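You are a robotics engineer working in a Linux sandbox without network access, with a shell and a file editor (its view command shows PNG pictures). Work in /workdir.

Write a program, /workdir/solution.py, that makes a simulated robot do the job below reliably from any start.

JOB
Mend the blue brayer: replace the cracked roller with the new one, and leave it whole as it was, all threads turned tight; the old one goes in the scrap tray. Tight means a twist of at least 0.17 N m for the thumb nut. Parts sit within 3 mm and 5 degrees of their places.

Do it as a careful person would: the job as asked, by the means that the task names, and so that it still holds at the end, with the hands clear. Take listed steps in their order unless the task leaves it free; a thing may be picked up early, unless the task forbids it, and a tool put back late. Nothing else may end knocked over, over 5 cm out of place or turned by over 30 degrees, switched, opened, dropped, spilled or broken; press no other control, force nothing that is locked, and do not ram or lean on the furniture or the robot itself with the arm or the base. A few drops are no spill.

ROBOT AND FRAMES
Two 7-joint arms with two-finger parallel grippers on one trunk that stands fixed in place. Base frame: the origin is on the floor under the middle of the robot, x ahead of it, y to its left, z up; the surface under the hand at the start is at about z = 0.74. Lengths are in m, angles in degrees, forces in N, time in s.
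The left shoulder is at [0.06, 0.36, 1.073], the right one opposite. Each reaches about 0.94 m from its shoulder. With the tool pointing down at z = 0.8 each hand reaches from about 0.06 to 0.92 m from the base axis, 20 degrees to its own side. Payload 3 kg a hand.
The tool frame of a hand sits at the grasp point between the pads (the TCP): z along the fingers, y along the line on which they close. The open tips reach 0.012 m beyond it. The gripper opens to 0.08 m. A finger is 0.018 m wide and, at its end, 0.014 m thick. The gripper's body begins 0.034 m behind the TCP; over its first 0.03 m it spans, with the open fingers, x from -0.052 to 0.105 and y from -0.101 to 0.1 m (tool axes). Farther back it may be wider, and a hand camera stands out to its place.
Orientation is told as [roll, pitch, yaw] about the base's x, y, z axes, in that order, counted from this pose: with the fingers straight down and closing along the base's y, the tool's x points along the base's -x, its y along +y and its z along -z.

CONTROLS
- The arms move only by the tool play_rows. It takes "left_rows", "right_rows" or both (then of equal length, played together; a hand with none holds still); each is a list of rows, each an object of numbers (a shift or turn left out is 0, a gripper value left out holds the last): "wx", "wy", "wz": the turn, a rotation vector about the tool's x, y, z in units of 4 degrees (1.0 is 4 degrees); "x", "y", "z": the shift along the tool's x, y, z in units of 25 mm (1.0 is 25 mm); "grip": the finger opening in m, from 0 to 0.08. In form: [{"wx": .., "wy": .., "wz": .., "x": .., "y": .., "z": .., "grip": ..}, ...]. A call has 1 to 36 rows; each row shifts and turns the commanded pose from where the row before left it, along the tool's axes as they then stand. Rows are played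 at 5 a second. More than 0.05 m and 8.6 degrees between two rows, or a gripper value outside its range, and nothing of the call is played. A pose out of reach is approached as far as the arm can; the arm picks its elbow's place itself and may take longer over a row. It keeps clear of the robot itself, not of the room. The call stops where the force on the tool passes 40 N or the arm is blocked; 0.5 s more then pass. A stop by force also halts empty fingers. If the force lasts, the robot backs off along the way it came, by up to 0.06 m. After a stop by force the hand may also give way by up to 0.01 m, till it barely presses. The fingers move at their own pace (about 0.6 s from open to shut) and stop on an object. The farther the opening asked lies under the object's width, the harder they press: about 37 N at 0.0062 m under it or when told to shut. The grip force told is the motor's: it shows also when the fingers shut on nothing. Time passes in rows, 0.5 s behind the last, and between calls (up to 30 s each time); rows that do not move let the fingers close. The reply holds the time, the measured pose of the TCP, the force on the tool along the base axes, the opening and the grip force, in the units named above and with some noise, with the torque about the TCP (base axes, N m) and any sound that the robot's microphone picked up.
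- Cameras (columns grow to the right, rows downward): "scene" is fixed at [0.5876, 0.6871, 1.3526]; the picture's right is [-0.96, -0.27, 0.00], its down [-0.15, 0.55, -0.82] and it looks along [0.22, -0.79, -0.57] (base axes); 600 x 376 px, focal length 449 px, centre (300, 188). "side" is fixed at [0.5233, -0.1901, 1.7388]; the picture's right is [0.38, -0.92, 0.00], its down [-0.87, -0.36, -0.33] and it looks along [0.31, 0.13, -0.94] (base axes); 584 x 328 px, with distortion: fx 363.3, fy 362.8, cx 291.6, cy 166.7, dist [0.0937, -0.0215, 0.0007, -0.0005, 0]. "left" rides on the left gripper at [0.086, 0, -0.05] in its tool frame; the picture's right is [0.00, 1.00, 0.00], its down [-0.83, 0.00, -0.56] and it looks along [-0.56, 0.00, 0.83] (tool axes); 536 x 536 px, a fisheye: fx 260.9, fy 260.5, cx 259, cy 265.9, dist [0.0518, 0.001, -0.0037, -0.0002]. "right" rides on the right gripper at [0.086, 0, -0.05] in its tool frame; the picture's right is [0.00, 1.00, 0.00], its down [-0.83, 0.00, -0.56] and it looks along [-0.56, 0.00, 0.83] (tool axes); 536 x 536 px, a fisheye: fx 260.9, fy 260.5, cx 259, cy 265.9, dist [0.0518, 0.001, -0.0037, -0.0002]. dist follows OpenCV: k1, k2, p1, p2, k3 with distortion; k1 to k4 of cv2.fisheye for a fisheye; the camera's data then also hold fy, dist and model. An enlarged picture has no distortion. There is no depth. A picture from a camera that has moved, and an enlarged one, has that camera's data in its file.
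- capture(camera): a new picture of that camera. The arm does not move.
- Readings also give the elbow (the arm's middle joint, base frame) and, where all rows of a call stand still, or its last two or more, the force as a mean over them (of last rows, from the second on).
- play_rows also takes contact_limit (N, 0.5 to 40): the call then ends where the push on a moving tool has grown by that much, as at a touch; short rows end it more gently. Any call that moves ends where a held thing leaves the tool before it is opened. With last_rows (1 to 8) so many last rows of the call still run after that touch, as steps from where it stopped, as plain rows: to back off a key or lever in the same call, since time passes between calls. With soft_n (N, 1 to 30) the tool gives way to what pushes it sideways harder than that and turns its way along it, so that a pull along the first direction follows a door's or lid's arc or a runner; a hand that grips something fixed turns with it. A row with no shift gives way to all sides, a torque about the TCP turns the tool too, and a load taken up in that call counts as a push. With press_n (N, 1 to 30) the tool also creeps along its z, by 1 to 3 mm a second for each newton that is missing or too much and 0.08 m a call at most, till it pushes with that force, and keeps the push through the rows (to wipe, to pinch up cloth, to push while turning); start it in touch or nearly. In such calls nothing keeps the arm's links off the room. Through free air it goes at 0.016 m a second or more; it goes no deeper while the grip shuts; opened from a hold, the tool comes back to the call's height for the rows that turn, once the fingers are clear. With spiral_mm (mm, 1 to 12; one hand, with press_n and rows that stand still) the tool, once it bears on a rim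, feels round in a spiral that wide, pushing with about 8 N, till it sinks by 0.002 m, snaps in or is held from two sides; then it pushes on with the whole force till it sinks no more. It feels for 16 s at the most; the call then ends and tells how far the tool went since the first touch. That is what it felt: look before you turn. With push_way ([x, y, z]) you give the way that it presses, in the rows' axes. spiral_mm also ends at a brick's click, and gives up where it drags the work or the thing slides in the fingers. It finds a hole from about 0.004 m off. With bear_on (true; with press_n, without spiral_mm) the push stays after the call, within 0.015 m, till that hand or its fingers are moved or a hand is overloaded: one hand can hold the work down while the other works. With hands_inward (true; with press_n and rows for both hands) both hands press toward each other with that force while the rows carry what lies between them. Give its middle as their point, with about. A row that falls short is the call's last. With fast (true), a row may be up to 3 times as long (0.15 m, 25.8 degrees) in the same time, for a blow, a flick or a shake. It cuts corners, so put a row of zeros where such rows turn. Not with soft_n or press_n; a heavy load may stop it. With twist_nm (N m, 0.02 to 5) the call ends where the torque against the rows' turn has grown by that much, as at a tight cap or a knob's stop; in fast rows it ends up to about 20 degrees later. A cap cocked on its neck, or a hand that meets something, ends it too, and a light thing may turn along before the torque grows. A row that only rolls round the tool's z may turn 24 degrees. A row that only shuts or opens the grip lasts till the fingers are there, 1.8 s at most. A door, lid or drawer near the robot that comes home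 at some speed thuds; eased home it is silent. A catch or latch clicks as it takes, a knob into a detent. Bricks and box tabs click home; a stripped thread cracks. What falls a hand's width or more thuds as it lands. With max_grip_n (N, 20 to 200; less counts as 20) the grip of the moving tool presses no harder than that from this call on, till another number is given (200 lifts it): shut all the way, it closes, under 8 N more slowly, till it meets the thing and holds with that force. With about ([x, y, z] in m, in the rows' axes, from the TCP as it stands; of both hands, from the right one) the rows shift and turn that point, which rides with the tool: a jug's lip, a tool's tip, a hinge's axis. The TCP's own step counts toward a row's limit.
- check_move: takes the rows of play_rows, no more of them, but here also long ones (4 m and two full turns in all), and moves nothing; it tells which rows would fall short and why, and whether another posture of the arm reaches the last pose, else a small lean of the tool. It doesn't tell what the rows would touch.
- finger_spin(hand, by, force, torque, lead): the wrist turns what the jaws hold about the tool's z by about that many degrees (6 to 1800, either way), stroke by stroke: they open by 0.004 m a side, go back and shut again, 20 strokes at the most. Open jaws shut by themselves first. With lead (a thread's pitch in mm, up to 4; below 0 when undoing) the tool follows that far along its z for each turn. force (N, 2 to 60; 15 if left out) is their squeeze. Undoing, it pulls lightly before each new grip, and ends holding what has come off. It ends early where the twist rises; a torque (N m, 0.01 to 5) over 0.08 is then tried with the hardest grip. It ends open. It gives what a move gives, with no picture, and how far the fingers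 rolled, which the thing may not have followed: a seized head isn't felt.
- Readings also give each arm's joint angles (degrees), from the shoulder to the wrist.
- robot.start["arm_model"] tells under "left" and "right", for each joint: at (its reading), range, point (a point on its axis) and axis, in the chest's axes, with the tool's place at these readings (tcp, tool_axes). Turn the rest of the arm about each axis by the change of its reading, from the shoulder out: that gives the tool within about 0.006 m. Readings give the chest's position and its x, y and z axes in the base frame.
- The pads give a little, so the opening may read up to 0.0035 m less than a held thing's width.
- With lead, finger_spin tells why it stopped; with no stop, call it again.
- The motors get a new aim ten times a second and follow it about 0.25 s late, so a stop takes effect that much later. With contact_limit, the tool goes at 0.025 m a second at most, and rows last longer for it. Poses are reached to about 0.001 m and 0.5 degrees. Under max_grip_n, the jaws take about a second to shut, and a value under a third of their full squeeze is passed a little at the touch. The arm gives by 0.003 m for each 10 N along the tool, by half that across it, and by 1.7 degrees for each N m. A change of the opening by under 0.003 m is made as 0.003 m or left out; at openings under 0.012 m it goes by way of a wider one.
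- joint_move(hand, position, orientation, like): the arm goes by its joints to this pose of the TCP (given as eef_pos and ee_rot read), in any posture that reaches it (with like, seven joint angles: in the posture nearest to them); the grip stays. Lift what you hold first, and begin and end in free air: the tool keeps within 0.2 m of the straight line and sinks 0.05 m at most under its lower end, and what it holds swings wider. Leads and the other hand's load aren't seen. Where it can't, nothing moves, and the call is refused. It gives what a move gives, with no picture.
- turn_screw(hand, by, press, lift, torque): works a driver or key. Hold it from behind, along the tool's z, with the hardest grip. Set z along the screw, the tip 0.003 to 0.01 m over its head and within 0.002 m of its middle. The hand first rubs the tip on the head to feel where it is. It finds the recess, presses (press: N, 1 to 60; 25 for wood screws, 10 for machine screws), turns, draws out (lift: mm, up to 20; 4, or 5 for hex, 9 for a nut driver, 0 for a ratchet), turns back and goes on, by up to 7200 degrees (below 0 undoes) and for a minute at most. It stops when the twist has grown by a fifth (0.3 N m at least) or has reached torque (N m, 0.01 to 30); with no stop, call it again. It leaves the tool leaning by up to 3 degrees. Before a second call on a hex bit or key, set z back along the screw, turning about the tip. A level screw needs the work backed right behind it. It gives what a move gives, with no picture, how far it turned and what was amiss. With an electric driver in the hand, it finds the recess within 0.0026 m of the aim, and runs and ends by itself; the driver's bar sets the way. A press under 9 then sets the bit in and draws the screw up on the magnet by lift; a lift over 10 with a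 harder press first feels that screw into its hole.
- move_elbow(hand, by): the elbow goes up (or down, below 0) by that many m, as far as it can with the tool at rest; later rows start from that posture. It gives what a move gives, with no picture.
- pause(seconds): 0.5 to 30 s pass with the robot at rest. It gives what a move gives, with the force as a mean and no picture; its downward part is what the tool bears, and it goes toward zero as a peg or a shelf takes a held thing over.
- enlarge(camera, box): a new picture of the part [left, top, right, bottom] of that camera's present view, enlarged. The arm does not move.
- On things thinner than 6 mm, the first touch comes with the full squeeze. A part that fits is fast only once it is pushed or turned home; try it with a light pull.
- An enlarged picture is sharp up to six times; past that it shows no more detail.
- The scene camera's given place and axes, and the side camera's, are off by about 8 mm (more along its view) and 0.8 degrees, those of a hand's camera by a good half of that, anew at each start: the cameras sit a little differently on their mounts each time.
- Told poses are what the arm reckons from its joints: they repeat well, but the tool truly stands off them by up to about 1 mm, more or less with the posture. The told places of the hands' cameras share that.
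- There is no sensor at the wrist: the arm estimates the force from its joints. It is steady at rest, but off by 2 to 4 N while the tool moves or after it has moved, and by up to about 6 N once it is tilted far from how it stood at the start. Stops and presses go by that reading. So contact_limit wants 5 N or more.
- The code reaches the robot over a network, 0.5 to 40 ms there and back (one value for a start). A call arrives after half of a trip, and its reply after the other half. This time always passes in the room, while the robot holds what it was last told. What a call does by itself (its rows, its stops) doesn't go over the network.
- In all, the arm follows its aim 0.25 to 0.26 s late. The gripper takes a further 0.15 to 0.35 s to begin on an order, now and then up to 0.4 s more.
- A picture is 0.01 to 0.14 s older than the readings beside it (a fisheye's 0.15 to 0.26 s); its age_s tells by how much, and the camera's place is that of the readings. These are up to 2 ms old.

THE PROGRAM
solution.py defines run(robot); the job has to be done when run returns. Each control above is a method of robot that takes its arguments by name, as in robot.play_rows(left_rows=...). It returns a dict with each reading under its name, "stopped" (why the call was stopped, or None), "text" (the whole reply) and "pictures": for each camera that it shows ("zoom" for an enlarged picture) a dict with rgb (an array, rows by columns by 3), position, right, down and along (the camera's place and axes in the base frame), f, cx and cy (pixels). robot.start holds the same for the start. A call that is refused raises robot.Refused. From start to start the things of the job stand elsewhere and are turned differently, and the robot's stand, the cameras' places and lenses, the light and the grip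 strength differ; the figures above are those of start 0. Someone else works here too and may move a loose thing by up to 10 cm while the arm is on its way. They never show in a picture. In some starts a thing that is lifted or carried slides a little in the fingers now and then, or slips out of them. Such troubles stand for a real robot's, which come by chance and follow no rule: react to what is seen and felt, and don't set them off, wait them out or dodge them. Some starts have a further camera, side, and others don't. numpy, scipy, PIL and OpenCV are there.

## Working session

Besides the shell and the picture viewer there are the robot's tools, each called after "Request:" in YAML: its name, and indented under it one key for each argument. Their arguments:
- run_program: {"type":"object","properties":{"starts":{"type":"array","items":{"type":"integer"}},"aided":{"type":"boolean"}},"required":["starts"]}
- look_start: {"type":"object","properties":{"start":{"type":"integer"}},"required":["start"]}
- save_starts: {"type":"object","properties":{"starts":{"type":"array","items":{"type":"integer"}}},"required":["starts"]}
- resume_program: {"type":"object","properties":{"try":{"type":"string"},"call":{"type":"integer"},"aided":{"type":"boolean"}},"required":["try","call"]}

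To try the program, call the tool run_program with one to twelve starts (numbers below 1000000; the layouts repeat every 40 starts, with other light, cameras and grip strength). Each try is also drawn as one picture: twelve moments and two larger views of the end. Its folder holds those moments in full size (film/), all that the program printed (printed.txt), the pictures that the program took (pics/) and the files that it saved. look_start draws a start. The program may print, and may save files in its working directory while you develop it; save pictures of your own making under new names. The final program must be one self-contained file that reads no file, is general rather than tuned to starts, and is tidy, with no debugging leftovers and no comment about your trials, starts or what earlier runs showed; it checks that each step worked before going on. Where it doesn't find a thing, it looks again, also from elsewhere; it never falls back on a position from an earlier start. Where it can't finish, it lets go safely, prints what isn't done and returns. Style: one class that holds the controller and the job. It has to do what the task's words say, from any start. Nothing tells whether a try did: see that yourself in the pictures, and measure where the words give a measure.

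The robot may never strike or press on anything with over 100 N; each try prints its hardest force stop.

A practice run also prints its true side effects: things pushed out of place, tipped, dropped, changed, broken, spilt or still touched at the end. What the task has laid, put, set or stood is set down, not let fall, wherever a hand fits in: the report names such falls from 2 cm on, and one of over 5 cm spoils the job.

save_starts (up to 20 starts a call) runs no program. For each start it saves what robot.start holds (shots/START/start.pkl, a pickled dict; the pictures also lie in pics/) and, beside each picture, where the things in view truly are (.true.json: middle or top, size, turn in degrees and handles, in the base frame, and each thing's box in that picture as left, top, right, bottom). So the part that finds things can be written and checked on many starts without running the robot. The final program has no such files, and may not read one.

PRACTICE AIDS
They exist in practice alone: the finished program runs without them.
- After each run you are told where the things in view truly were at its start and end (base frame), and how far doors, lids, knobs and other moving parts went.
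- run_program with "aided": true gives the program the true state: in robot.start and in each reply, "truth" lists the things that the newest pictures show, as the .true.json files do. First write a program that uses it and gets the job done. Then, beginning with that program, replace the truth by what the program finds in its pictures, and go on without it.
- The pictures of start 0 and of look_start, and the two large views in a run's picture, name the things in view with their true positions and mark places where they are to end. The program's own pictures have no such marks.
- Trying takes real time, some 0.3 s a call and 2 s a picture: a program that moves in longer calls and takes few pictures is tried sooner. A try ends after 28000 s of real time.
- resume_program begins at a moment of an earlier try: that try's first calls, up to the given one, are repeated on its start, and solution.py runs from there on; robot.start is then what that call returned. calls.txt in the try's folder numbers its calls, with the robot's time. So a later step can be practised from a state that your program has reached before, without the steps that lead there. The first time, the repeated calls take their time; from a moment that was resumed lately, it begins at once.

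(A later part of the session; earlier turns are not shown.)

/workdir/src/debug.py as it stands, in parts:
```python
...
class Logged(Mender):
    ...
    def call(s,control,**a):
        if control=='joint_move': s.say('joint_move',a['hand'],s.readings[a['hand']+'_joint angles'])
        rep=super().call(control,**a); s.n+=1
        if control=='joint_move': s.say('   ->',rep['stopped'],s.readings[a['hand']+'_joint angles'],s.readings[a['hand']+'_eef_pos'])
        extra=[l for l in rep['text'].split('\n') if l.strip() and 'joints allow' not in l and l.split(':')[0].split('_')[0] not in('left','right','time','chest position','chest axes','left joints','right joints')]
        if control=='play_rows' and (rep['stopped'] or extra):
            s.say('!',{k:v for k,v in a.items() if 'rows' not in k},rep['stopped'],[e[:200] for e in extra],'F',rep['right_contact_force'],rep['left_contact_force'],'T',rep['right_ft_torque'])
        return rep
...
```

Request:
run_program:
  starts: [256,241,242,244,245,246,247,249,250,252,254,255]
  aided: true

```text
start 256: the program ran to its end; ended at 479 s after 235 calls; force stops 1, the hardest at 40 N; side effects: none; picture: runs/033_start256/film.png
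truly, at the start (base frame, m): brayer frame middle [0.791, 0.069, 0.766], turned -64.0 degrees; new roller middle [0.763, -0.113, 0.77], turned -1.0 degrees; keeper plate middle [0.732, 0.041, 0.786], turned -64.0 degrees; thumb nut middle [0.731, 0.096, 0.789], turned -64.0 degrees; thumb nut middle [0.774, 0.005, 0.789], turned -64.0 degrees; cracked roller middle [0.715, 0.032, 0.77], turned -64.0 degrees; scrap top [0.76, 0.3, 0.744], turned -87.0 degrees; roller cradle middle [0.762, -0.153, 0.758], turned -1.0 degrees; scrap tray middle [0.76, 0.3, 0.755], turned -87.0 degrees
truly, at the end (base frame, m): brayer frame middle [0.654, 0.092, 0.766], turned 5.0 degrees; new roller middle [0.763, -0.113, 0.77], turned -1.0 degrees; keeper plate middle [0.659, 0.028, 0.786], turned 5.0 degrees; thumb nut middle [0.696, -0.019, 0.748], turned 98.0 degrees; thumb nut middle [0.707, 0.055, 0.789], turned 5.0 degrees; cracked roller middle [0.661, 0.008, 0.77], turned 5.0 degrees; scrap top [0.76, 0.3, 0.744], turned -87.0 degrees; roller cradle middle [0.762, -0.153, 0.758], turned -1.0 degrees; scrap tray middle [0.76, 0.3, 0.755], turned -87.0 degrees; leaflet middle [1.081, 0.065, 0.873], turned -93.0 degrees
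FAILED step 2 call 235 RuntimeError: the near thumb nut would not be set aside

start 241: the program ran to its end; ended at 460 s after 243 calls; force stops 0; side effects: none; picture: runs/033_start241/film.png
truly, at the start (base frame, m): brayer frame middle [0.679, 0.139, 0.766], turned -30.0 degrees; new roller middle [0.695, -0.121, 0.77], turned 14.0 degrees; keeper plate middle [0.647, 0.083, 0.786], turned -30.0 degrees; thumb nut middle [0.615, 0.127, 0.789], turned -30.0 degrees; thumb nut middle [0.702, 0.077, 0.789], turned -30.0 degrees; cracked roller middle [0.637, 0.066, 0.77], turned -30.0 degrees; scrap top [0.71, 0.35, 0.744], turned -87.0 degrees; roller cradle middle [0.705, -0.16, 0.758], turned 14.0 degrees; scrap tray middle [0.71, 0.35, 0.755], turned -87.0 degrees
truly, at the end (base frame, m): 
FAILED step 2 call 243 RuntimeError: the near thumb nut would not be set aside

start 242: the program ran to its end; ended at 653 s after 360 calls; force stops 0; side effects: none; picture: runs/033_start242/film.png
truly, at the start (base frame, m): brayer frame middle [0.635, -0.133, 0.766], turned -5.0 degrees; new roller middle [0.82, -0.096, 0.762], turned 105.0 degrees; keeper plate middle [0.629, -0.197, 0.786], turned -5.0 degrees; thumb nut middle [0.581, -0.171, 0.789], turned -5.0 degrees; thumb nut middle [0.681, -0.179, 0.789], turned -5.0 degrees; cracked roller middle [0.628, -0.217, 0.77], turned -5.0 degrees; scrap top [0.71, 0.15, 0.744], turned -87.0 degrees; roller cradle middle [0.71, -0.39, 0.758], turned 0.0 degrees; scrap tray middle [0.71, 0.15, 0.755], turned -87.0 degrees
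truly, at the end (base frame, m): brayer frame middle [0.629, -0.138, 0.766], turned -5.0 degrees; new roller middle [0.734, -0.507, 0.762], turned -1.0 degrees; keeper plate middle [0.624, -0.202, 0.786], turned -5.0 degrees; thumb nut middle [0.648, -0.197, 0.789], turned 70.0 degrees; thumb nut middle [0.676, -0.184, 0.789], turned -5.0 degrees; cracked roller middle [0.621, -0.222, 0.77], turned -5.0 degrees; scrap top [0.71, 0.15, 0.744], turned -87.0 degrees; roller cradle middle [0.71, -0.39, 0.758], turned 0.0 degrees; scrap tray middle [0.71, 0.15, 0.755], turned -87.0 degrees; leaflet middle [1.002, 0.008, 0.873], turned -99.0 degrees
FAILED step 2 call 360 RuntimeError: the near thumb nut would not be set aside

start 244: the program ran to its end; ended at 418 s after 222 calls; force stops 0; side effects: none; picture: runs/033_start244/film.png
truly, at the start (base frame, m): brayer frame middle [0.703, -0.113, 0.766], turned 4.0 degrees; new roller middle [0.751, -0.282, 0.762], turned -21.0 degrees; keeper plate middle [0.708, -0.178, 0.786], turned 4.0 degrees; thumb nut middle [0.656, -0.159, 0.789], turned 4.0 degrees; thumb nut middle [0.756, -0.152, 0.789], turned 4.0 degrees; cracked roller middle [0.709, -0.197, 0.77], turned 4.0 degrees; scrap top [0.71, 0.15, 0.744], turned -87.0 degrees; roller cradle middle [0.718, -0.388, 0.758], turned 16.0 degrees; scrap tray middle [0.71, 0.15, 0.755], turned -87.0 degrees
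truly, at the end (base frame, m): brayer frame middle [0.654, -0.128, 0.766], turned -11.0 degrees; new roller middle [0.751, -0.282, 0.762], turned -21.0 degrees; keeper plate middle [0.642, -0.191, 0.786], turned -11.0 degrees; thumb nut middle [0.671, -0.181, 0.793], turned -156.0 degrees; thumb nut middle [0.695, -0.178, 0.789], turned -11.0 degrees; cracked roller middle [0.638, -0.211, 0.77], turned -11.0 degrees; scrap top [0.71, 0.15, 0.744], turned -87.0 degrees; roller cradle middle [0.718, -0.388, 0.758], turned 16.0 degrees; leaflet middle [0.96, -0.068, 0.873], turned -94.0 degrees; scrap tray middle [0.71, 0.15, 0.755], turned -87.0 degrees
FAILED step 2 call 222 RuntimeError: the near thumb nut would not be set aside

start 245: the program ran to its end; ended at 955 s after 539 calls; force stops 0; side effects: none; picture: runs/033_start245/film.png
truly, at the start (base frame, m): brayer frame middle [0.743, 0.037, 0.766], turned -23.0 degrees; new roller middle [0.691, -0.165, 0.762], turned 162.0 degrees; keeper plate middle [0.718, -0.022, 0.786], turned -23.0 degrees; thumb nut middle [0.681, 0.018, 0.789], turned -23.0 degrees; thumb nut middle [0.773, -0.021, 0.789], turned -23.0 degrees; cracked roller middle [0.711, -0.04, 0.77], turned -23.0 degrees; scrap top [0.76, 0.25, 0.744], turned -87.0 degrees; roller cradle middle [0.76, -0.29, 0.758], turned 0.0 degrees; scrap tray middle [0.76, 0.25, 0.755], turned -87.0 degrees
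truly, at the end (base frame, m): brayer frame middle [0.669, 0.042, 0.766], turned 10.0 degrees; new roller middle [0.666, -0.396, 0.762], turned 180.0 degrees; keeper plate middle [0.68, -0.021, 0.786], turned 10.0 degrees; thumb nut middle [0.722, -0.017, 0.795], turned 116.0 degrees; thumb nut middle [0.725, 0.009, 0.789], turned 10.0 degrees; cracked roller middle [0.682, -0.041, 0.77], turned 10.0 degrees; scrap top [0.76, 0.25, 0.744], turned -87.0 degrees; roller cradle middle [0.76, -0.29, 0.758], turned 0.0 degrees; scrap tray middle [0.76, 0.25, 0.755], turned -87.0 degrees; leaflet middle [1.034, -0.013, 0.873], turned -106.0 degrees
FAILED step 2 call 539 RuntimeError: the near thumb nut would not be set aside

start 246: the program ran to its end; ended at 406 s after 217 calls; force stops 0; side effects: none; picture: runs/033_start246/film.png
truly, at the start (base frame, m): brayer frame middle [0.619, -0.106, 0.766], turned 1.0 degrees; new roller middle [0.775, -0.205, 0.762], turned -131.0 degrees; keeper plate middle [0.621, -0.17, 0.786], turned 1.0 degrees; thumb nut middle [0.57, -0.149, 0.789], turned 1.0 degrees; thumb nut middle [0.67, -0.146, 0.789], turned 1.0 degrees; cracked roller middle [0.621, -0.19, 0.77], turned 1.0 degrees; scrap top [0.71, 0.2, 0.744], turned -87.0 degrees; roller cradle middle [0.71, -0.34, 0.758], turned 0.0 degrees; scrap tray middle [0.71, 0.2, 0.755], turned -87.0 degrees
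truly, at the end (base frame, m): brayer frame middle [0.618, -0.11, 0.766], turned -6.0 degrees; new roller middle [0.775, -0.205, 0.762], turned -131.0 degrees; keeper plate middle [0.611, -0.174, 0.786], turned -6.0 degrees; thumb nut middle [0.635, -0.151, 0.794], turned 112.0 degrees; thumb nut middle [0.663, -0.157, 0.789], turned -6.0 degrees; cracked roller middle [0.608, -0.194, 0.77], turned -6.0 degrees; scrap top [0.71, 0.2, 0.744], turned -87.0 degrees; roller cradle middle [0.71, -0.34, 0.758], turned 0.0 degrees; scrap tray middle [0.71, 0.2, 0.755], turned -87.0 degrees; leaflet middle [0.985, -0.052, 0.873], turned -95.0 degrees
FAILED step 2 call 217 RuntimeError: the near thumb nut would not be set aside

start 247: the program ran to its end; ended at 822 s after 416 calls; force stops 0; side effects: none; picture: runs/033_start247/film.png
truly, at the start (base frame, m): brayer frame middle [0.771, -0.013, 0.766], turned 9.0 degrees; new roller middle [0.861, -0.261, 0.767], turned 61.0 degrees; keeper plate middle [0.78, -0.076, 0.786], turned 9.0 degrees; thumb nut middle [0.728, -0.062, 0.789], turned 9.0 degrees; thumb nut middle [0.826, -0.046, 0.789], turned 9.0 degrees; cracked roller middle [0.783, -0.096, 0.77], turned 9.0 degrees; scrap top [0.76, 0.25, 0.744], turned -87.0 degrees; roller cradle middle [0.823, -0.32, 0.758], turned -26.0 degrees; scrap tray middle [0.76, 0.25, 0.755], turned -87.0 degrees
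truly, at the end (base frame, m): brayer frame middle [0.737, -0.047, 0.766], turned -5.0 degrees; new roller middle [0.861, -0.261, 0.767], turned 61.0 degrees; keeper plate middle [0.731, -0.112, 0.786], turned -5.0 degrees; thumb nut middle [0.835, 0.18, 0.752], turned 50.0 degrees; thumb nut middle [0.783, -0.094, 0.789], turned -5.0 degrees; cracked roller middle [0.729, -0.131, 0.77], turned -5.0 degrees; scrap top [0.76, 0.251, 0.744], turned -87.0 degrees; scrap tray middle [0.76, 0.251, 0.755], turned -87.0 degrees; roller cradle middle [0.823, -0.32, 0.758], turned -26.0 degrees
FAILED step 2 call 416 RuntimeError: the near thumb nut is nowhere to be seen

start 249: the program ran to its end; ended at 1263 s after 643 calls; force stops 0; side effects: none; picture: runs/033_start249/film.png
truly, at the start (base frame, m): brayer frame middle [0.746, -0.133, 0.766], turned -59.0 degrees; new roller middle [0.788, -0.389, 0.77], turned 0.0 degrees; keeper plate middle [0.691, -0.166, 0.786], turned -59.0 degrees; thumb nut middle [0.685, -0.112, 0.789], turned -59.0 degrees; thumb nut middle [0.736, -0.198, 0.789], turned -59.0 degrees; cracked roller middle [0.674, -0.176, 0.77], turned -59.0 degrees; scrap top [0.76, 0.15, 0.744], turned -87.0 degrees; scrap tray middle [0.76, 0.15, 0.755], turned -87.0 degrees; roller cradle middle [0.788, -0.429, 0.758], turned 0.0 degrees
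truly, at the end (base frame, m): brayer frame middle [0.69, -0.142, 0.766], turned -9.0 degrees; new roller middle [0.788, -0.389, 0.77], turned 0.0 degrees; keeper plate middle [0.68, -0.206, 0.786], turned -9.0 degrees; thumb nut middle [0.732, -0.193, 0.805], turned -54.0 degrees; thumb nut middle [0.733, -0.191, 0.789], turned -9.0 degrees; cracked roller middle [0.677, -0.226, 0.77], turned -9.0 degrees; scrap top [0.76, 0.15, 0.744], turned -87.0 degrees; scrap tray middle [0.76, 0.15, 0.755], turned -87.0 degrees; roller cradle middle [0.788, -0.429, 0.758], turned 0.0 degrees
FAILED step 2 call 643 RuntimeError: the near thumb nut is nowhere to be seen

start 250: the program ran to its end; ended at 421 s after 221 calls; force stops 0; side effects: none; picture: runs/033_start250/film.png
truly, at the start (base frame, m): brayer frame middle [0.662, -0.063, 0.766], turned 48.0 degrees; new roller middle [0.71, -0.279, 0.762], turned 15.0 degrees; keeper plate middle [0.71, -0.106, 0.786], turned 48.0 degrees; thumb nut middle [0.66, -0.128, 0.789], turned 48.0 degrees; thumb nut middle [0.727, -0.054, 0.789], turned 48.0 degrees; cracked roller middle [0.725, -0.119, 0.77], turned 48.0 degrees; scrap top [0.71, 0.15, 0.744], turned -87.0 degrees; scrap tray middle [0.71, 0.15, 0.755], turned -87.0 degrees; roller cradle middle [0.71, -0.39, 0.758], turned 0.0 degrees
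truly, at the end (base frame, m): brayer frame middle [0.601, -0.047, 0.766], turned 5.0 degrees; new roller middle [0.71, -0.279, 0.762], turned 15.0 degrees; keeper plate middle [0.606, -0.111, 0.786], turned 5.0 degrees; thumb nut middle [0.622, -0.006, 0.753], turned 178.0 degrees; thumb nut middle [0.654, -0.085, 0.789], turned 5.0 degrees; cracked roller middle [0.607, -0.131, 0.77], turned 5.0 degrees; scrap top [0.71, 0.15, 0.744], turned -87.0 degrees; scrap tray middle [0.71, 0.15, 0.755], turned -87.0 degrees; roller cradle middle [0.71, -0.39, 0.758], turned 0.0 degrees; leaflet middle [0.99, -0.214, 0.873], turned -76.0 degrees
FAILED step 2 call 221 RuntimeError: the near thumb nut would not be set aside

start 252: the program ran to its end; ended at 477 s after 257 calls; force stops 0; side effects: none; picture: runs/033_start252/film.png
truly, at the start (base frame, m): brayer frame middle [0.723, -0.052, 0.766], turned -20.0 degrees; new roller middle [0.826, -0.218, 0.762], turned -4.0 degrees; keeper plate middle [0.701, -0.113, 0.786], turned -20.0 degrees; thumb nut middle [0.661, -0.074, 0.789], turned -20.0 degrees; thumb nut middle [0.755, -0.108, 0.789], turned -20.0 degrees; cracked roller middle [0.694, -0.131, 0.77], turned -20.0 degrees; scrap top [0.76, 0.2, 0.744], turned -87.0 degrees; scrap tray middle [0.76, 0.2, 0.755], turned -87.0 degrees; roller cradle middle [0.76, -0.34, 0.758], turned 0.0 degrees
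truly, at the end (base frame, m): brayer frame middle [0.691, -0.078, 0.766], turned -10.0 degrees; new roller middle [0.826, -0.218, 0.762], turned -4.0 degrees; keeper plate middle [0.68, -0.141, 0.786], turned -10.0 degrees; thumb nut middle [0.734, -0.108, 0.753], turned -15.0 degrees; thumb nut middle [0.733, -0.128, 0.789], turned -10.0 degrees; cracked roller middle [0.676, -0.16, 0.77], turned -10.0 degrees; scrap top [0.76, 0.2, 0.744], turned -87.0 degrees; roller cradle middle [0.76, -0.34, 0.758], turned 0.0 degrees; leaflet middle [0.999, 0.054, 0.873], turned -91.0 degrees; scrap tray middle [0.76, 0.2, 0.755], turned -87.0 degrees
FAILED step 2 call 257 RuntimeError: the near thumb nut would not be set aside

start 254: the program ran to its end; ended at 416 s after 219 calls; force stops 0; side effects: none; picture: runs/033_start254/film.png
truly, at the start (base frame, m): brayer frame middle [0.756, 0.033, 0.766], turned -7.0 degrees; new roller middle [0.566, -0.083, 0.762], turned 90.0 degrees; keeper plate middle [0.748, -0.031, 0.786], turned -7.0 degrees; thumb nut middle [0.701, -0.003, 0.789], turned -7.0 degrees; thumb nut middle [0.801, -0.015, 0.789], turned -7.0 degrees; cracked roller middle [0.746, -0.051, 0.77], turned -7.0 degrees; scrap top [0.71, 0.3, 0.744], turned -87.0 degrees; roller cradle middle [0.71, -0.24, 0.758], turned 0.0 degrees; scrap tray middle [0.71, 0.3, 0.755], turned -87.0 degrees
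truly, at the end (base frame, m): brayer frame middle [0.705, 0.012, 0.766], turned 1.0 degrees; new roller middle [0.566, -0.083, 0.762], turned 90.0 degrees; keeper plate middle [0.705, -0.052, 0.786], turned 1.0 degrees; thumb nut middle [0.6, -0.05, 0.748], turned -165.0 degrees; thumb nut middle [0.755, -0.029, 0.789], turned 1.0 degrees; cracked roller middle [0.705, -0.072, 0.77], turned 1.0 degrees; scrap top [0.71, 0.3, 0.744], turned -87.0 degrees; roller cradle middle [0.71, -0.24, 0.758], turned 0.0 degrees; scrap tray middle [0.71, 0.3, 0.755], turned -87.0 degrees; leaflet middle [1.018, 0.08, 0.873], turned -98.0 degrees
FAILED step 2 call 219 RuntimeError: the near thumb nut would not be set aside

start 255: the program ran to its end; ended at 634 s after 333 calls; force stops 0; side effects: none; picture: runs/033_start255/film.png
truly, at the start (base frame, m): brayer frame middle [0.743, 0.01, 0.766], turned 0.0 degrees; new roller middle [0.771, -0.175, 0.762], turned -161.0 degrees; keeper plate middle [0.743, -0.055, 0.786], turned 0.0 degrees; thumb nut middle [0.693, -0.032, 0.789], turned 0.0 degrees; thumb nut middle [0.793, -0.032, 0.789], turned 0.0 degrees; cracked roller middle [0.743, -0.074, 0.77], turned 0.0 degrees; scrap top [0.71, 0.25, 0.744], turned -87.0 degrees; scrap tray middle [0.71, 0.25, 0.755], turned -87.0 degrees; roller cradle middle [0.71, -0.29, 0.758], turned 0.0 degrees
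truly, at the end (base frame, m): brayer frame middle [0.644, -0.028, 0.766], turned -11.0 degrees; new roller middle [0.771, -0.175, 0.762], turned -161.0 degrees; keeper plate middle [0.632, -0.091, 0.786], turned -11.0 degrees; thumb nut middle [0.646, -0.095, 0.795], turned -21.0 degrees; thumb nut middle [0.686, -0.079, 0.789], turned -11.0 degrees; cracked roller middle [0.629, -0.111, 0.77], turned -11.0 degrees; scrap top [0.71, 0.25, 0.744], turned -87.0 degrees; roller cradle middle [0.71, -0.29, 0.758], turned 0.0 degrees; scrap tray middle [0.71, 0.25, 0.755], turned -87.0 degrees; leaflet middle [1.018, -0.096, 0.873], turned -71.0 degrees
FAILED step 2 call 333 RuntimeError: the near thumb nut would not be set aside
```

```bash
cd /workdir/runs; for d in 033_*; do echo "## $d $(grep -c 'other arm' $d/log.txt)"; grep -E "RESULT" $d/log.txt | cut -c1-230; done
```

```text
## 033_start241 0
 243  460.4 RESULT FAIL near thumb nut RuntimeError: the near thumb nut would not be set aside []
## 033_start242 0
 258  449.3 RESULT ok near thumb nut first: err[ 0.7 -0.2  0.4] yaw -179.7/131.0 tilt 180 | end: err[ 0.5 -0.3 -0. ] yaw 0.0/30.0 tilt 0 calls 75 time 139
 302  523.2 RESULT ok near thumb nut first: err[-0.6 -0.3 -0.2] yaw 0.9/12.0 tilt 0 | end: err[ 0.7 -0.1 -0. ] yaw -0.0/-19.0 tilt 0 calls 44 time 74
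 360  652.8 RESULT FAIL near thumb nut RuntimeError: the near thumb nut would not be set aside [([0.648, -0.197, 0.789], 2), ([0.676, -0.184, 0.789], 0)]
## 033_start244 0
 222  417.7 RESULT FAIL near thumb nut RuntimeError: the near thumb nut would not be set aside [([0.671, -0.181, 0.793], 63), ([0.695, -0.178, 0.789], 0)]
## 033_start245 0
 283  483.1 RESULT ok near thumb nut first: err[-0.2 -0.  -0.4] yaw -0.2/-35.0 tilt 0 | end: err[ 0.9 -0.2 -0. ] yaw 0.0/134.0 tilt 0 calls 104 time 178
 327  556.3 RESULT ok near thumb nut first: err[-0.4 -0.5 -0.1] yaw -2.2/-175.0 tilt 0 | end: err[ 0.1 -0.3 -0. ] yaw 0.0/-113.0 tilt 0 calls 44 time 73
 405  688.9 RESULT ok near thumb nut first:  | end: err[ 0.3  0.1 -0. ] yaw 0.0/-14.0 tilt 0 calls 78 time 133
 467  788.6 RESULT ok near thumb nut first: err[-0.1 -0.7  0. ] yaw -0.2/12.0 tilt 0 | end: err[ 0.6 -0.2 -0. ] yaw 0.0/15.0 tilt 0 calls 62 time 100
 539  954.6 RESULT FAIL near thumb nut RuntimeError: the near thumb nut would not be set aside [([0.722, -0.017, 0.795], 22), ([0.725, 0.009, 0.789], 0)]
## 033_start246 0
 217  406.5 RESULT FAIL near thumb nut RuntimeError: the near thumb nut would not be set aside [([0.635, -0.151, 0.794], 90), ([0.663, -0.157, 0.789], 0)]
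## 033_start247 0
 416  821.5 RESULT FAIL near thumb nut RuntimeError: the near thumb nut is nowhere to be seen [([0.835, 0.18, 0.752], 90), ([0.783, -0.094, 0.789], 0)]
## 033_start249 0
 643 1262.9 RESULT FAIL near thumb nut RuntimeError: the near thumb nut is nowhere to be seen [([0.732, -0.193, 0.805], 0), ([0.733, -0.191, 0.789], 0)]
## 033_start250 0
 221  421.2 RESULT FAIL near thumb nut RuntimeError: the near thumb nut would not be set aside [([0.622, -0.006, 0.753], 90), ([0.654, -0.085, 0.789], 0)]
## 033_start252 0
 257  477.3 RESULT FAIL near thumb nut RuntimeError: the near thumb nut would not be set aside [([0.734, -0.108, 0.753], 90), ([0.733, -0.128, 0.789], 0)]
## 033_start254 0
 219  415.6 RESULT FAIL near thumb nut RuntimeError: the near thumb nut would not be set aside [([0.6, -0.05, 0.748], 180), ([0.755, -0.029, 0.789], 0)]
## 033_start255 0
 199  349.9 RESULT ok near thumb nut first: err[-1.3  0.3 -0.3] yaw 0.2/-96.0 tilt 0 | end: err[-0.5  0.3 -0. ] yaw -0.0/-97.0 tilt 0 calls 40 time 74
 277  494.2 RESULT ok near thumb nut first: err[ 1.  -0.5  0.5] yaw -178.4/73.0 tilt 180 | end: err[-0.5 -0.1 -0. ] yaw -0.0/-61.0 tilt 0 calls 78 time 144
 333  634.2 RESULT FAIL near thumb nut RuntimeError: the near thumb nut would not be set aside [([0.646, -0.095, 0.795], 24), ([0.686, -0.079, 0.789], 0)]
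## 033_start256 0
 235  479.4 RESULT FAIL near thumb nut RuntimeError: the near thumb nut would not be set aside [([0.696, -0.019, 0.748], 180), ([0.707, 0.055, 0.789], 0)]
```

```bash
cd /workdir/runs; last(){ n=$(grep -n "DROP" $1/log.txt | tail -1 | cut -d: -f1); tail -n +$n $1/log.txt | grep -v "steer miss" | sed -n "$2" | cut -c1-${3:-200}; }; last 033_start256 1,45p; echo; last 033_start254 1,40p
```

```text
 160  276.6 ------------ DROP 0 near thumb nut
 160  276.6 take near thumb nut Way(right,[ 625.5 -146.8  761.5][ 180.   -0. -150.])
 161  280.3  ! {} None ['stops so far: 1, the hardest at 40 N'] F [-1.3, 0.9, 0.7] [2.6, 0.4, 2.0] T [0.02, -0.42, 0.09]
 162  283.4  ! {} None ['stops so far: 1, the hardest at 40 N'] F [-1.1, -1.6, -0.6] [2.5, 0.4, 1.4] T [0.23, -0.43, 0.22]
 164  284.4  match near thumb nut 1 True share [0.71] step [-0.3 -0.2 -0.  -0.   0.   0. ] err[ 0.2  0.  -0. ] yaw 0.0/-71.0 tilt 0
 165  285.2   ! {} None ['stops so far: 1, the hardest at 40 N'] F [-0.6, 0.0, 0.0] [2.4, 0.3, 1.1] T [0.15, -0.22, 0.11]
 166  285.9   ! {} None ['stops so far: 1, the hardest at 40 N'] F [-1.0, 1.0, -0.1] [2.8, 0.4, 1.4] T [-0.08, -0.37, 0.04]
 167  288.8    ! {'contact_limit': 9} None ['stops so far: 1, the hardest at 40 N'] F [0.7, -0.9, 0.7] [2.7, 0.5, 1.4] T [0.23, -0.23, 0.39]
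 167  288.8   ease right [ 625.2 -147.   761.5][ 180.   -0. -150.] -> 0.0009 gaps 0.0504 0.0356 F [0.7, -0.9, 0.7]
 168  289.9   ! {} None ['stops so far: 1, the hardest at 40 N'] F [0.7, -1.0, 0.7] [2.7, 0.6, 1.4] T [0.24, -0.22, 0.39]
 168  289.9  close_on right [ 625.2 -147.   761.5][ 180.   -0. -150.] -> True gaps 0.0504 0.0234 F [0.7, -1.0, 0.7]
 168  289.9 take -> True
 169  294.0 ! {} None ['stops so far: 1, the hardest at 40 N'] F [-0.9, 0.7, 1.9] [2.8, 1.2, 2.0] T [0.03, -0.32, -0.06]
 170  295.2 ! {} None ['stops so far: 1, the hardest at 40 N'] F [-0.3, 1.1, 0.3] [2.8, 1.4, 1.8] T [0.05, -0.15, -0.08]
 170  295.2 INJECTED [681.9   6.9 811.6][-0.2  0.4 63.9]
 171  295.9 ! {} None ['stops so far: 1, the hardest at 40 N'] F [-2.1, 0.2, 0.8] [2.8, 1.5, 1.5] T [0.15, -0.42, -0.12]
 171  295.9 retrieve
 172  297.1  ! {} None ['stops so far: 1, the hardest at 40 N'] F [-0.6, 1.7, 0.1] [2.6, 1.2, 1.8] T [-0.08, -0.35, -0.01]
 173  298.4  ! {} None ['stops so far: 1, the hardest at 40 N'] F [-0.7, 1.3, 0.3] [2.9, 1.5, 1.6] T [-0.02, -0.33, 0.09]
 173  298.4  find near thumb nut
 174  299.5   ! {} None ['stops so far: 1, the hardest at 40 N'] F [-0.7, 1.4, 0.5] [2.9, 1.3, 1.5] T [-0.02, -0.33, 0.08]
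 175  303.8   ! {} None ['stops so far: 1, the hardest at 40 N'] F [-0.7, 1.1, 0.7] [3.1, 1.9, 1.7] T [0.0, -0.19, 0.11]
 176  307.4   ! {} None ['stops so far: 1, the hardest at 40 N'] F [0.1, -0.8, -0.1] [2.0, 1.6, 1.5] T [0.2, -0.21, -0.1]
 180  312.1   lie near thumb nut 1 share 0.57 (array([650.,  71., 768.]), 'tilt 92') err[-57.4  15.5 -21.3] yaw 93.6/5.0 tilt 0
 182  317.5   lie near thumb nut 1 share 0.37 (array([703., -80., 782.]), 'tilt 90') err[  6.7 -61.4  34.1] yaw -108.7/98.0 tilt 180
 184  322.6   lie near thumb nut 1 share 0.43 (array([644.,  97., 791.]), 'tilt 103') err[-62.9  41.7   1.6] yaw 20.1/5.0 tilt 0
 186  327.7   lie near thumb nut 1 share 0.38 (array([ 696., -107.,  785.]), 'tilt 61') err[ -0.1 -88.4  36.9] yaw -1.0/98.0 tilt 180
 186  327.7   spot left near thumb nut False -  cpu 19.1 []
 187  334.5   ! {} None ['stops so far: 1, the hardest at 40 N'] F [-0.2, 1.9, -0.2] [2.2, 0.3, 1.9] T [-0.15, -0.22, -0.12]
 191  339.2   lie near thumb nut 1 share 0.58 (array([660.,  71., 785.]), 'tilt 81') err[-47.   16.   -3.6] yaw -82.8/5.0 tilt 0
 193  345.0   lie near thumb nut 1 share 0.44 (array([659., 106., 791.]), 'tilt 71') err[-48.4  51.1   2.5] yaw -175.6/5.0 tilt 0
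 195  350.7   lie near thumb nut 1 share 0.48 (array([655., 148., 792.]), 'tilt 70') err[-52.   93.5   3.1] yaw -176.3/5.0 tilt 0
 195  350.7   spot left near thumb nut True [659.3  78.9 784.1][  1.8  80.6 -82.8] err[-47.   16.   -3.6] yaw -82.8/5.0 tilt 0 cpu 15.4 []
 195  350.7 retrieve -> False
 195  350.7 set_aside near thumb nut [Way(right,)]
 195  350.7  tip_up near thumb nut
 195  350.7  tip_up -> False
 195  350.7  look_closely near thumb nut
 196  358.6   ! {} None ['stops so far: 1, the hardest at 40 N'] F [-0.2, 1.4, 0.8] [0.7, 0.7, 2.0] T [-0.07, -0.18, 0.14]
 198  359.6   lie near thumb nut 1 share 0.52 (array([656.,  59., 788.]), 'tilt 98') err[-51.1   4.4  -1. ] yaw 78.9/5.0 tilt 0
 198  359.6  tip_up near thumb nut
 198  359.6  tip_up -> False
 198  359.6  look_closely near thumb nut
 199  366.5   ! {} None ['stops so far: 1, the hardest at 40 N'] F [0.1, 1.4, 1.0] [1.2, 0.5, 1.6] T [-0.12, -0.13, 0.14]
 201  367.5   lie near thumb nut 1 share 0.72 (array([652.,  59., 796.]), 'tilt 108') err[-54.7   4.4   6.7] yaw -78.4/5.0 tilt 0

 157  273.4 ------------ DROP 0 near thumb nut
 157  273.4 take near thumb nut Way(right,[ 594.8 -189.   761.5][-180.   -0.  150.])
 161  281.2  match near thumb nut 1 True share [0.66] step [ 0.1  0.2 -0.   0.   0.   0. ] err[ 0.8  0.2 -0. ] yaw -0.0/-128.0 tilt 0
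 165  286.4   ease right [ 594.8 -188.8  761.5][-180.   -0.  150.] -> 0.0004 gaps 0.0504 0.0361 F [0.0, -0.6, 2.3]
 166  287.6  close_on right [ 594.8 -188.8  761.5][-180.   -0.  150.] -> True gaps 0.0504 0.0237 F [-0.4, -0.6, 2.4]
 166  287.6 take -> True
 168  292.4 INJECTED [633.1 -57.4 796.1][-0.1 -0.2 48.8]
 169  293.1 retrieve
 171  295.4  find near thumb nut
 177  304.1   lie near thumb nut 1 share 0.77 (array([600., -49., 749.]), 'tilt 178') err[-0.3  0.7  0.6] yaw 179.9/-165.0 tilt 180
 179  308.9   lie near thumb nut 1 share 0.43 (array([696., -16., 783.]), 'tilt 54') err[-59.3  13.   -6.4] yaw 92.9/1.0 tilt 0
 181  314.2   lie near thumb nut 1 share 0.33 (array([ 563., -140.,  786.]), 'tilt 56') err[-36.8 -89.6  38.2] yaw 174.7/-165.0 tilt 180
 183  319.0   lie near thumb nut 1 share 0.25 (array([ 539., -145.,  751.]), 'tilt 55') err[-61.3 -95.    3.2] yaw -180.0/-165.0 tilt 180
 183  319.0   spot right near thumb nut True [599.6 -49.1 756.6][-178.7    1.2  179.9] err[-0.3  0.7  0.6] yaw 179.9/-165.0 tilt 180 cpu 17.3 []
 183  319.0 retrieve -> False
 183  319.0 set_aside near thumb nut [Way(right,)]
 183  319.0  tip_up near thumb nut
 183  319.0  tip_up -> False
 183  319.0  look_closely near thumb nut
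 186  326.4   lie near thumb nut 1 share 0.78 (array([599., -50., 748.]), 'tilt 178') err[-0.6  0.1  0.4] yaw 179.8/-165.0 tilt 180
 186  326.4  tip_up near thumb nut
 186  326.4  tip_up -> False
 186  326.4  look_closely near thumb nut
 189  335.0   lie near thumb nut 1 share 0.72 (array([600., -50., 749.]), 'tilt 178') err[-0.4  0.4  0.7] yaw -179.6/-165.0 tilt 180
 189  335.0  tip_up near thumb nut
 189  335.0  tip_up -> False
 189  335.0  look_closely near thumb nut
 192  342.8   lie near thumb nut 1 share 0.77 (array([600., -49., 748.]), 'tilt 178') err[-0.   0.6  0.2] yaw 179.8/-165.0 tilt 180
 192  342.8  tip_up near thumb nut
 192  342.8  tip_up -> False
 192  342.8  look_closely near thumb nut
 195  351.0   lie near thumb nut 1 share 0.78 (array([600., -50., 748.]), 'tilt 178') err[-0.4  0.2  0.2] yaw 179.8/-165.0 tilt 180
 195  351.0  tip_up near thumb nut
 195  351.0  tip_up -> False
 195  351.0  look_closely near thumb nut
 198  359.8   lie near thumb nut 1 share 0.73 (array([599., -50., 748.]), 'tilt 178') err[-0.6  0.4  0. ] yaw 177.7/-165.0 tilt 180
 198  359.8  tip_up near thumb nut
 198  359.8  tip_up -> False
 198  359.8  look_closely near thumb nut
 201  368.0   lie near thumb nut 1 share 0.79 (array([599., -49., 748.]), 'tilt 178') err[-0.6  0.5  0. ] yaw 177.3/-165.0 tilt 180
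```

```bash
cd /workdir/src; sed -i "s/and 'joints allow' not in l/and 'joints allow' not in l and 'stops so far' not in l/" debug.py; cd ../runs; grep -n -m1 -B14 -A8 "hardest at 40" 033_start256/log.txt | cut -c1-420
```

```text
41-  94  141.5   match near thumb nut 1 True share [0.68] step [ 0.3  0.2  0.5 -0.   0.  -0. ] err[ 0.5 -0.5  0.5] yaw 94.4/5.0 tilt 0
42-  94  141.5  nut_rise near thumb nut -> 0.0005 gaps 0.0276 0.032 F [0.1, 1.7, 0.6]
43- 103  160.1   match brayer 1 True share [0.67] step [ 0.7 -0.3 -0.  -0.   0.   0.3] err[ 0.9 -0.3 -0. ] yaw 4.6/5.0 tilt 0
44- 103  160.1   match near thumb nut 1 True share [0.71] step [ 0.3  0.1  1.1  0.   0.  -0. ] err[0.3 0.  0.6] yaw 94.6/-3.0 tilt 0
45- 103  160.1  nut_rise near thumb nut -> 0.0016 gaps 0.0276 0.0315 F [-1.0, 0.2, 0.7]
46- 142  254.4   match brayer 1 True share [0.65] step [ 0.3 -0.1 -0.   0.  -0.   0.1] err[ 1.1 -1.4 -0. ] yaw 4.7/5.0 tilt 0
47- 142  254.4   match near thumb nut 1 True share [0.7] step [ 0.3  0.4  4.8 -0.   0.  -0. ] err[ 0.3 -0.1  0.4] yaw 94.7/-5.0 tilt 0
48- 142  254.4  nut_rise near thumb nut -> 0.0064 gaps 0.0273 0.0317 F [0.9, 0.6, -1.6]
49- 144  256.5   ease right [607.2  44.1 811. ][179.8   0.  -85.2] -> 0.0005 gaps 0.0273 0.0237 F [-0.9, 0.0, -0.1]
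50- 146  257.5  lift_off near thumb nut -> True gaps 0.0273 0.0237 F [-0.9, 0.0, -0.1]
51- 146  257.5 set_aside near thumb nut [Way(right,)]
52- 146  257.5  lay [ 626. -146.  740.][0. 0. 0.]
53- 149  264.1   match near thumb nut 1 True share [0.67] step [ 1.4  0.6 -0.2  0.  -0.2  0. ] err[ 0.2 -0.1 -0.2] yaw 29.9/-71.0 tilt 0
54- 152  266.4   steer miss 3 [-0.1 -0.4 -0.6 -0.  -0.1  0.1]
55: 153  267.9    ! {'contact_limit': 9} stopped in row 4 (right hand): the force on the tool passed its limit at 40 N (the readings are from after the stop); the commanded pose is now the measured one ['stops so far: 1, the hardest at 40 N', 'stopped in row 4 (right hand): the force on the tool passed its limit at 40 N (the readings are from after the stop); the commanded pose is now the measured one'] F [-1.3, -1.5
56- 153  267.9   ease right [ 624.5 -146.9  754.7][ 179.8   -0.2 -149.9] -> 0.0016 gaps 0.0273 0.0237 F [-1.3, -1.5, -0.6]
57- 154  268.8   ! {} None ['stops so far: 1, the hardest at 40 N'] F [-0.7, -2.2, -0.6] [2.2, 1.4, -0.5] T [0.29, -0.31, 0.08]
58- 155  270.1   ! {} None ['stops so far: 1, the hardest at 40 N'] F [0.7, 1.6, -0.1] [2.6, 1.7, -0.5] T [-0.07, -0.04, -0.25]
59- 157  271.1   match near thumb nut 1 True share [0.76] step [-0.5 -0.8 -0.  -0.   0.  -0. ] err[ 0.5  0.2 -0. ] yaw -0.0/-71.0 tilt 0
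60- 157  271.1  lay -> True
61- 158  274.1 ! {} None ['stops so far: 1, the hardest at 40 N'] F [-0.6, 1.6, -0.3] [0.6, 1.6, 0.0] T [-0.03, -0.42, -0.07]
62- 159  275.2 ! {} None ['stops so far: 1, the hardest at 40 N'] F [-0.7, 1.6, -0.3] [1.9, 1.3, 0.1] T [-0.03, -0.41, -0.06]
63- 160  276.6 ! {} None ['stops so far: 1, the hardest at 40 N'] F [-0.5, 0.5, 0.9] [0.6, -1.1, -1.4] T [0.14, -0.17, 0.04]
```

```bash
cd /workdir/runs; cat > last.sh <<'E'
n=$(grep -n "DROP" $1/log.txt | tail -${4:-1} | head -1 | cut -d: -f1); echo "## $1"; tail -n +$n $1/log.txt | grep -vE "steer miss|stops so far|retrieve|find near|tip_up near|look_closely|set_aside near|ease " | sed -n "/INJECTED\|NATURAL/,\$p" | sed -n "$2" | sed 's/near thumb nut//; s/array//; s/  */ /g' | cut -c1-${3:-150}
E
for s in 241 242 244 245 246 250 252 255; do bash last.sh 033_start$s 1,11p; done
```

```text
## 033_start241
 173 294.4 INJECTED [621.9 44.5 808. ][ -0.2 -19.9 4.9]
 183 310.7 lie 1 share 0.50 (([608., 107., 779.]), 'tilt 90') 
 185 315.7 lie 1 share 0.36 (([593., 192., 787.]), 'tilt 108') 
 187 319.9 lie 1 share 0.51 (([777., 298., 751.]), 'tilt 46') 
 187 319.9 spot left False - cpu 11.9 []
 192 329.7 lie 1 share 0.44 (([624., 117., 791.]), 'tilt 86') 
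 194 335.0 lie 1 share 0.40 (([623., 146., 792.]), 'tilt 92') 
 194 335.0 spot left False - cpu 10.3 []
 200 350.3 lie 1 share 0.73 (([636., 14., 749.]), 'tilt 178') 
 202 354.7 lie 1 share 0.73 (([636., 14., 748.]), 'tilt 178') 
 204 359.1 lie 1 share 0.50 (([771., 266., 751.]), 'tilt 32') 
## 033_start242
 311 535.6 INJECTED [ 648.7 -196.7 808.8][-0. -0.3 87.7]
 320 546.3 lie 1 share 0.78 (([ 647., -194., 784.]), 'tilt 3') err[-0.8 2.8 -4.5] yaw -0.8/70.0 tilt 2
 322 551.8 lie 1 share 0.33 (([ 632., -161., 787.]), 'tilt 71') err[-15.8 36. -2.3] yaw 178.9/70.0 tilt 2
 324 556.0 lie 1 share 0.40 (([ 637., -121., 791.]), 'tilt 69') err[-39.2 62.6 2.4] yaw 174.5/-5.0 tilt 0
 324 556.0 spot right True [ 647.3 -193.8 776.5][ 2.9 -0.2 -0.8] err[-0.8 2.8 -4.5] yaw -0.8/70.0 tilt 2 cpu 14.1 []
 327 563.7 lie 1 share 0.80 (([ 649., -197., 787.]), 'tilt 2') err[ 1.1 0.5 -1.8] yaw 1.4/70.0 tilt 2
 330 572.3 lie 1 share 0.71 (([ 647., -197., 787.]), 'tilt 2') err[-1.4 0.1 -1.6] yaw 1.5/70.0 tilt 2
 333 580.1 lie 1 share 0.76 (([ 647., -194., 785.]), 'tilt 3') err[-0.7 2.8 -4.4] yaw 2.0/70.0 tilt 2
 336 588.3 lie 1 share 0.79 (([ 649., -197., 788.]), 'tilt 2') err[ 0.9 0.3 -1.2] yaw 2.3/70.0 tilt 2
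 339 596.6 lie 1 share 0.68 (([ 647., -197., 787.]), 'tilt 2') err[-1.4 -0. -1.8] yaw 2.3/70.0 tilt 2
 342 604.4 lie 1 share 0.77 (([ 647., -194., 784.]), 'tilt 3') err[-0.7 2.9 -4.7] yaw 2.7/70.0 tilt 2
## 033_start244
 171 292.9 INJECTED [ 671. -195.5 809.1][ -0.2 0.2 -37.4]
 180 306.4 lie 1 share 0.67 (([ 670., -177., 787.]), 'tilt 60') err[-0.8 3.6 -5.6] yaw 86.3/-156.0 tilt 63
 182 311.5 lie 1 share 0.36 (([ 746., -312., 782.]), 'tilt 91') err[ 51.3 -133.8 -6.6] yaw -101.5/-11.0 tilt 0
 184 316.4 lie 1 share 0.36 (([ 660., -147., 787.]), 'tilt 112') err[-11.5 33.9 -6. ] yaw 155.1/-156.0 tilt 63
 186 322.0 lie 1 share 0.09 (([ 586., -234., 752.]), 'tilt 62') err[-84.5 -53.2 -40.7] yaw 179.6/-156.0 tilt 63
 186 322.0 spot right True [ 669.7 -184.3 783.3][ 0.3 59.8 86.3] err[-0.8 3.6 -5.6] yaw 86.3/-156.0 tilt 63 cpu 18.2 []
 186 322.0 tip_up -> False
 189 329.6 lie 1 share 0.67 (([ 674., -180., 788.]), 'tilt 63') err[ 2.7 1.1 -5.5] yaw 86.9/-156.0 tilt 63
 189 329.6 tip_up -> False
 192 338.7 lie 1 share 0.65 (([ 670., -181., 792.]), 'tilt 63') err[-1.1 0. -0.9] yaw 86.5/-156.0 tilt 63
 192 338.7 tip_up -> False
## 033_start245
 477 806.0 INJECTED [723. -20.6 803.7][ -0.1 -0.1 103. ]
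 486 817.5 lie 1 share 0.36 (([670., 18., 787.]), 'tilt 76') err[-55.4 9.2 -1.6] yaw 27.2/10.0 tilt 0
 488 822.2 lie 1 share 0.49 (([679., 175., 762.]), 'tilt 98') err[-46.2 166.4 -27.4] yaw 16.5/10.0 tilt 0
 490 826.2 lie 1 share 0.44 (([836., 202., 751.]), 'tilt 51') err[110.9 192.8 -37.9] yaw -87.5/10.0 tilt 0
 492 829.5 lie 1 share 0.28 (([685., 163., 751.]), 'tilt 36') err[-39.7 154.3 -37.6] yaw 80.7/10.0 tilt 0
 492 829.5 spot right False - cpu 14.5 []
 497 841.5 lie 1 share 0.71 (([721., -17., 795.]), 'tilt 22') err[-1.1 0.1 -0.5] yaw 95.5/116.0 tilt 22
 499 846.6 lie 1 share 0.39 (([685., 25., 785.]), 'tilt 55') err[-39.6 16.3 -3.9] yaw -163.3/10.0 tilt 0
 501 851.3 lie 1 share 0.33 (([690., 189., 752.]), 'tilt 42') err[-34.5 179.6 -37.3] yaw 91.7/10.0 tilt 0
 503 854.8 lie 1 share 0.42 (([804., 194., 752.]), 'tilt 41') err[ 79.3 185.4 -37.4] yaw 101.0/10.0 tilt 0
 503 854.8 spot right True [721.4 -19.8 787.1][-2. 21.9 95.5] err[-1.1 0.1 -0.5] yaw 95.5/116.0 tilt 22 cpu 14.9 []
## 033_start246
 170 285.7 INJECTED [ 627.7 -172.2 811.3][-0.1 30.3 4.1]
 179 299.6 lie 1 share 0.67 (([ 635., -149., 792.]), 'tilt 86') err[ 0.1 2. -2.1] yaw 10.1/112.0 tilt 90
 181 304.8 lie 1 share 0.64 (([ 635., -122., 753.]), 'tilt 80') err[ 0.3 29.4 -41.2] yaw 7.1/112.0 tilt 90
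 181 304.8 spot right True [ 627.6 -151.8 791.4][-10.2 86.2 10.1] err[ 0.1 2. -2.1] yaw 10.1/112.0 tilt 90 cpu 9.6 []
 181 304.8 tip_up -> False
 184 311.5 lie 1 share 0.72 (([ 636., -150., 793.]), 'tilt 87') err[ 0.6 0.8 -1.5] yaw 8.8/112.0 tilt 90
 184 311.5 tip_up -> False
 187 321.2 lie 1 share 0.70 (([ 634., -150., 793.]), 'tilt 90') err[-0.9 0.8 -1.4] yaw -70.6/112.0 tilt 90
 187 321.2 tip_up -> False
 190 329.2 lie 1 share 0.62 (([ 635., -150., 792.]), 'tilt 89') err[-0.1 1.3 -1.6] yaw -4.5/112.0 tilt 90
 190 329.2 tip_up -> False
## 033_start250
 170 296.3 INJECTED [628.2 -81.6 818.8][ 0.3 -20.3 7. ]
 179 309.5 lie 1 share 0.70 (([622., -6., 753.]), 'tilt 87') err[ 0.1 0.1 -0.2] yaw 88.4/178.0 tilt 90
 181 314.3 lie 1 share 0.32 (([608., -70., 787.]), 'tilt 81') err[-46.2 14.9 -1.7] yaw -179.9/5.0 tilt 0
 183 318.9 lie 1 share 0.30 (([637., 84., 755.]), 'tilt 39') err[14.5 90.4 1.7] yaw 91.4/178.0 tilt 90
 185 323.6 lie 1 share 0.44 (([643., 226., 751.]), 'tilt 25') err[ 21.1 231.9 -2.4] yaw 115.0/178.0 tilt 90
 185 323.6 spot right True [621.8 -13.9 752.4][ 0.6 87.4 88.4] err[ 0.1 0.1 -0.2] yaw 88.4/178.0 tilt 90 cpu 15.7 []
 185 323.6 tip_up -> False
 188 329.7 lie 1 share 0.72 (([623., -6., 752.]), 'tilt 89') err[ 0.7 -0.1 -0.5] yaw 89.9/178.0 tilt 90
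 188 329.7 tip_up -> False
 191 338.6 lie 1 share 0.66 (([623., -6., 753.]), 'tilt 89') err[ 0.6 -0.1 -0.2] yaw 91.8/178.0 tilt 90
 191 338.6 tip_up -> False
## 033_start252
 171 289.9 INJECTED [ 735.6 -106. 809.7][ 0. -0.1 59.7]
 180 300.9 lie 1 share 0.41 (([ 700., -103., 782.]), 'tilt 112') err[-33.1 25.2 -7. ] yaw 83.8/-10.0 tilt 0
 182 306.0 lie 1 share 0.32 (([718., -30., 786.]), 'tilt 70') err[-16.3 77.6 33.2] yaw 174.7/-15.0 tilt 90
 184 311.3 lie 1 share 0.30 (([691., 108., 751.]), 'tilt 31') err[-43.3 216.1 -2. ] yaw 77.1/-15.0 tilt 90
 186 315.7 lie 1 share 0.79 (([688., 161., 750.]), 'tilt 27') err[-45.6 269.3 -2.6] yaw 105.8/-15.0 tilt 90
 186 315.7 spot right False - cpu 16.4 []
 191 325.4 lie 1 share 0.33 (([ 687., -102., 791.]), 'tilt 89') err[-46.5 25.7 1.6] yaw -1.8/-10.0 tilt 0
 193 330.9 lie 1 share 0.36 (([ 807., -273., 770.]), 'tilt 91') err[ 74.2 -145.4 -18.7] yaw 60.3/-10.0 tilt 0
 195 335.5 lie 1 share 0.37 (([696., -57., 792.]), 'tilt 86') err[-37.5 51.1 39.2] yaw -18.7/-15.0 tilt 90
 197 341.2 lie 1 share 0.36 (([ 699., -266., 776.]), 'tilt 98') err[ -34.3 -138.2 -13.5] yaw 0.3/-10.0 tilt 0
 197 341.2 spot right False - cpu 18.6 []
## 033_start255
 284 506.4 INJECTED [642.4 -99.2 818.2][ 0. -20.1 27. ]
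 293 519.2 lie 1 share 0.75 (([644., -94., 793.]), 'tilt 24') err[-1.6 1. -1.9] yaw 101.2/-21.0 tilt 24
 295 524.9 lie 1 share 0.41 (([648., -47., 785.]), 'tilt 108') err[ 1.8 48.5 -10. ] yaw 156.6/-21.0 tilt 24
 297 529.7 lie 1 share 0.41 (([654., 1., 792.]), 'tilt 68') err[-31.7 80.2 2.5] yaw 165.6/-11.0 tilt 0
 297 529.7 spot right True [643.7 -97.2 785.8][ 9.1 22.3 101.2] err[-1.6 1. -1.9] yaw 101.2/-21.0 tilt 24 cpu 14.8 []
 297 529.7 tip_up -> False
 300 538.0 lie 1 share 0.69 (([646., -95., 793.]), 'tilt 24') err[ 0.2 0.3 -2.2] yaw 101.2/-21.0 tilt 24
 300 538.0 tip_up -> False
 303 548.1 lie 1 share 0.70 (([644., -95., 794.]), 'tilt 24') err[-1.5 -0.1 -1. ] yaw 101.2/-21.0 tilt 24
 303 548.1 tip_up -> False
 306 556.2 lie 1 share 0.76 (([645., -94., 793.]), 'tilt 24') err[-1.4 0.5 -1.9] yaw 100.8/-21.0 tilt 24
```

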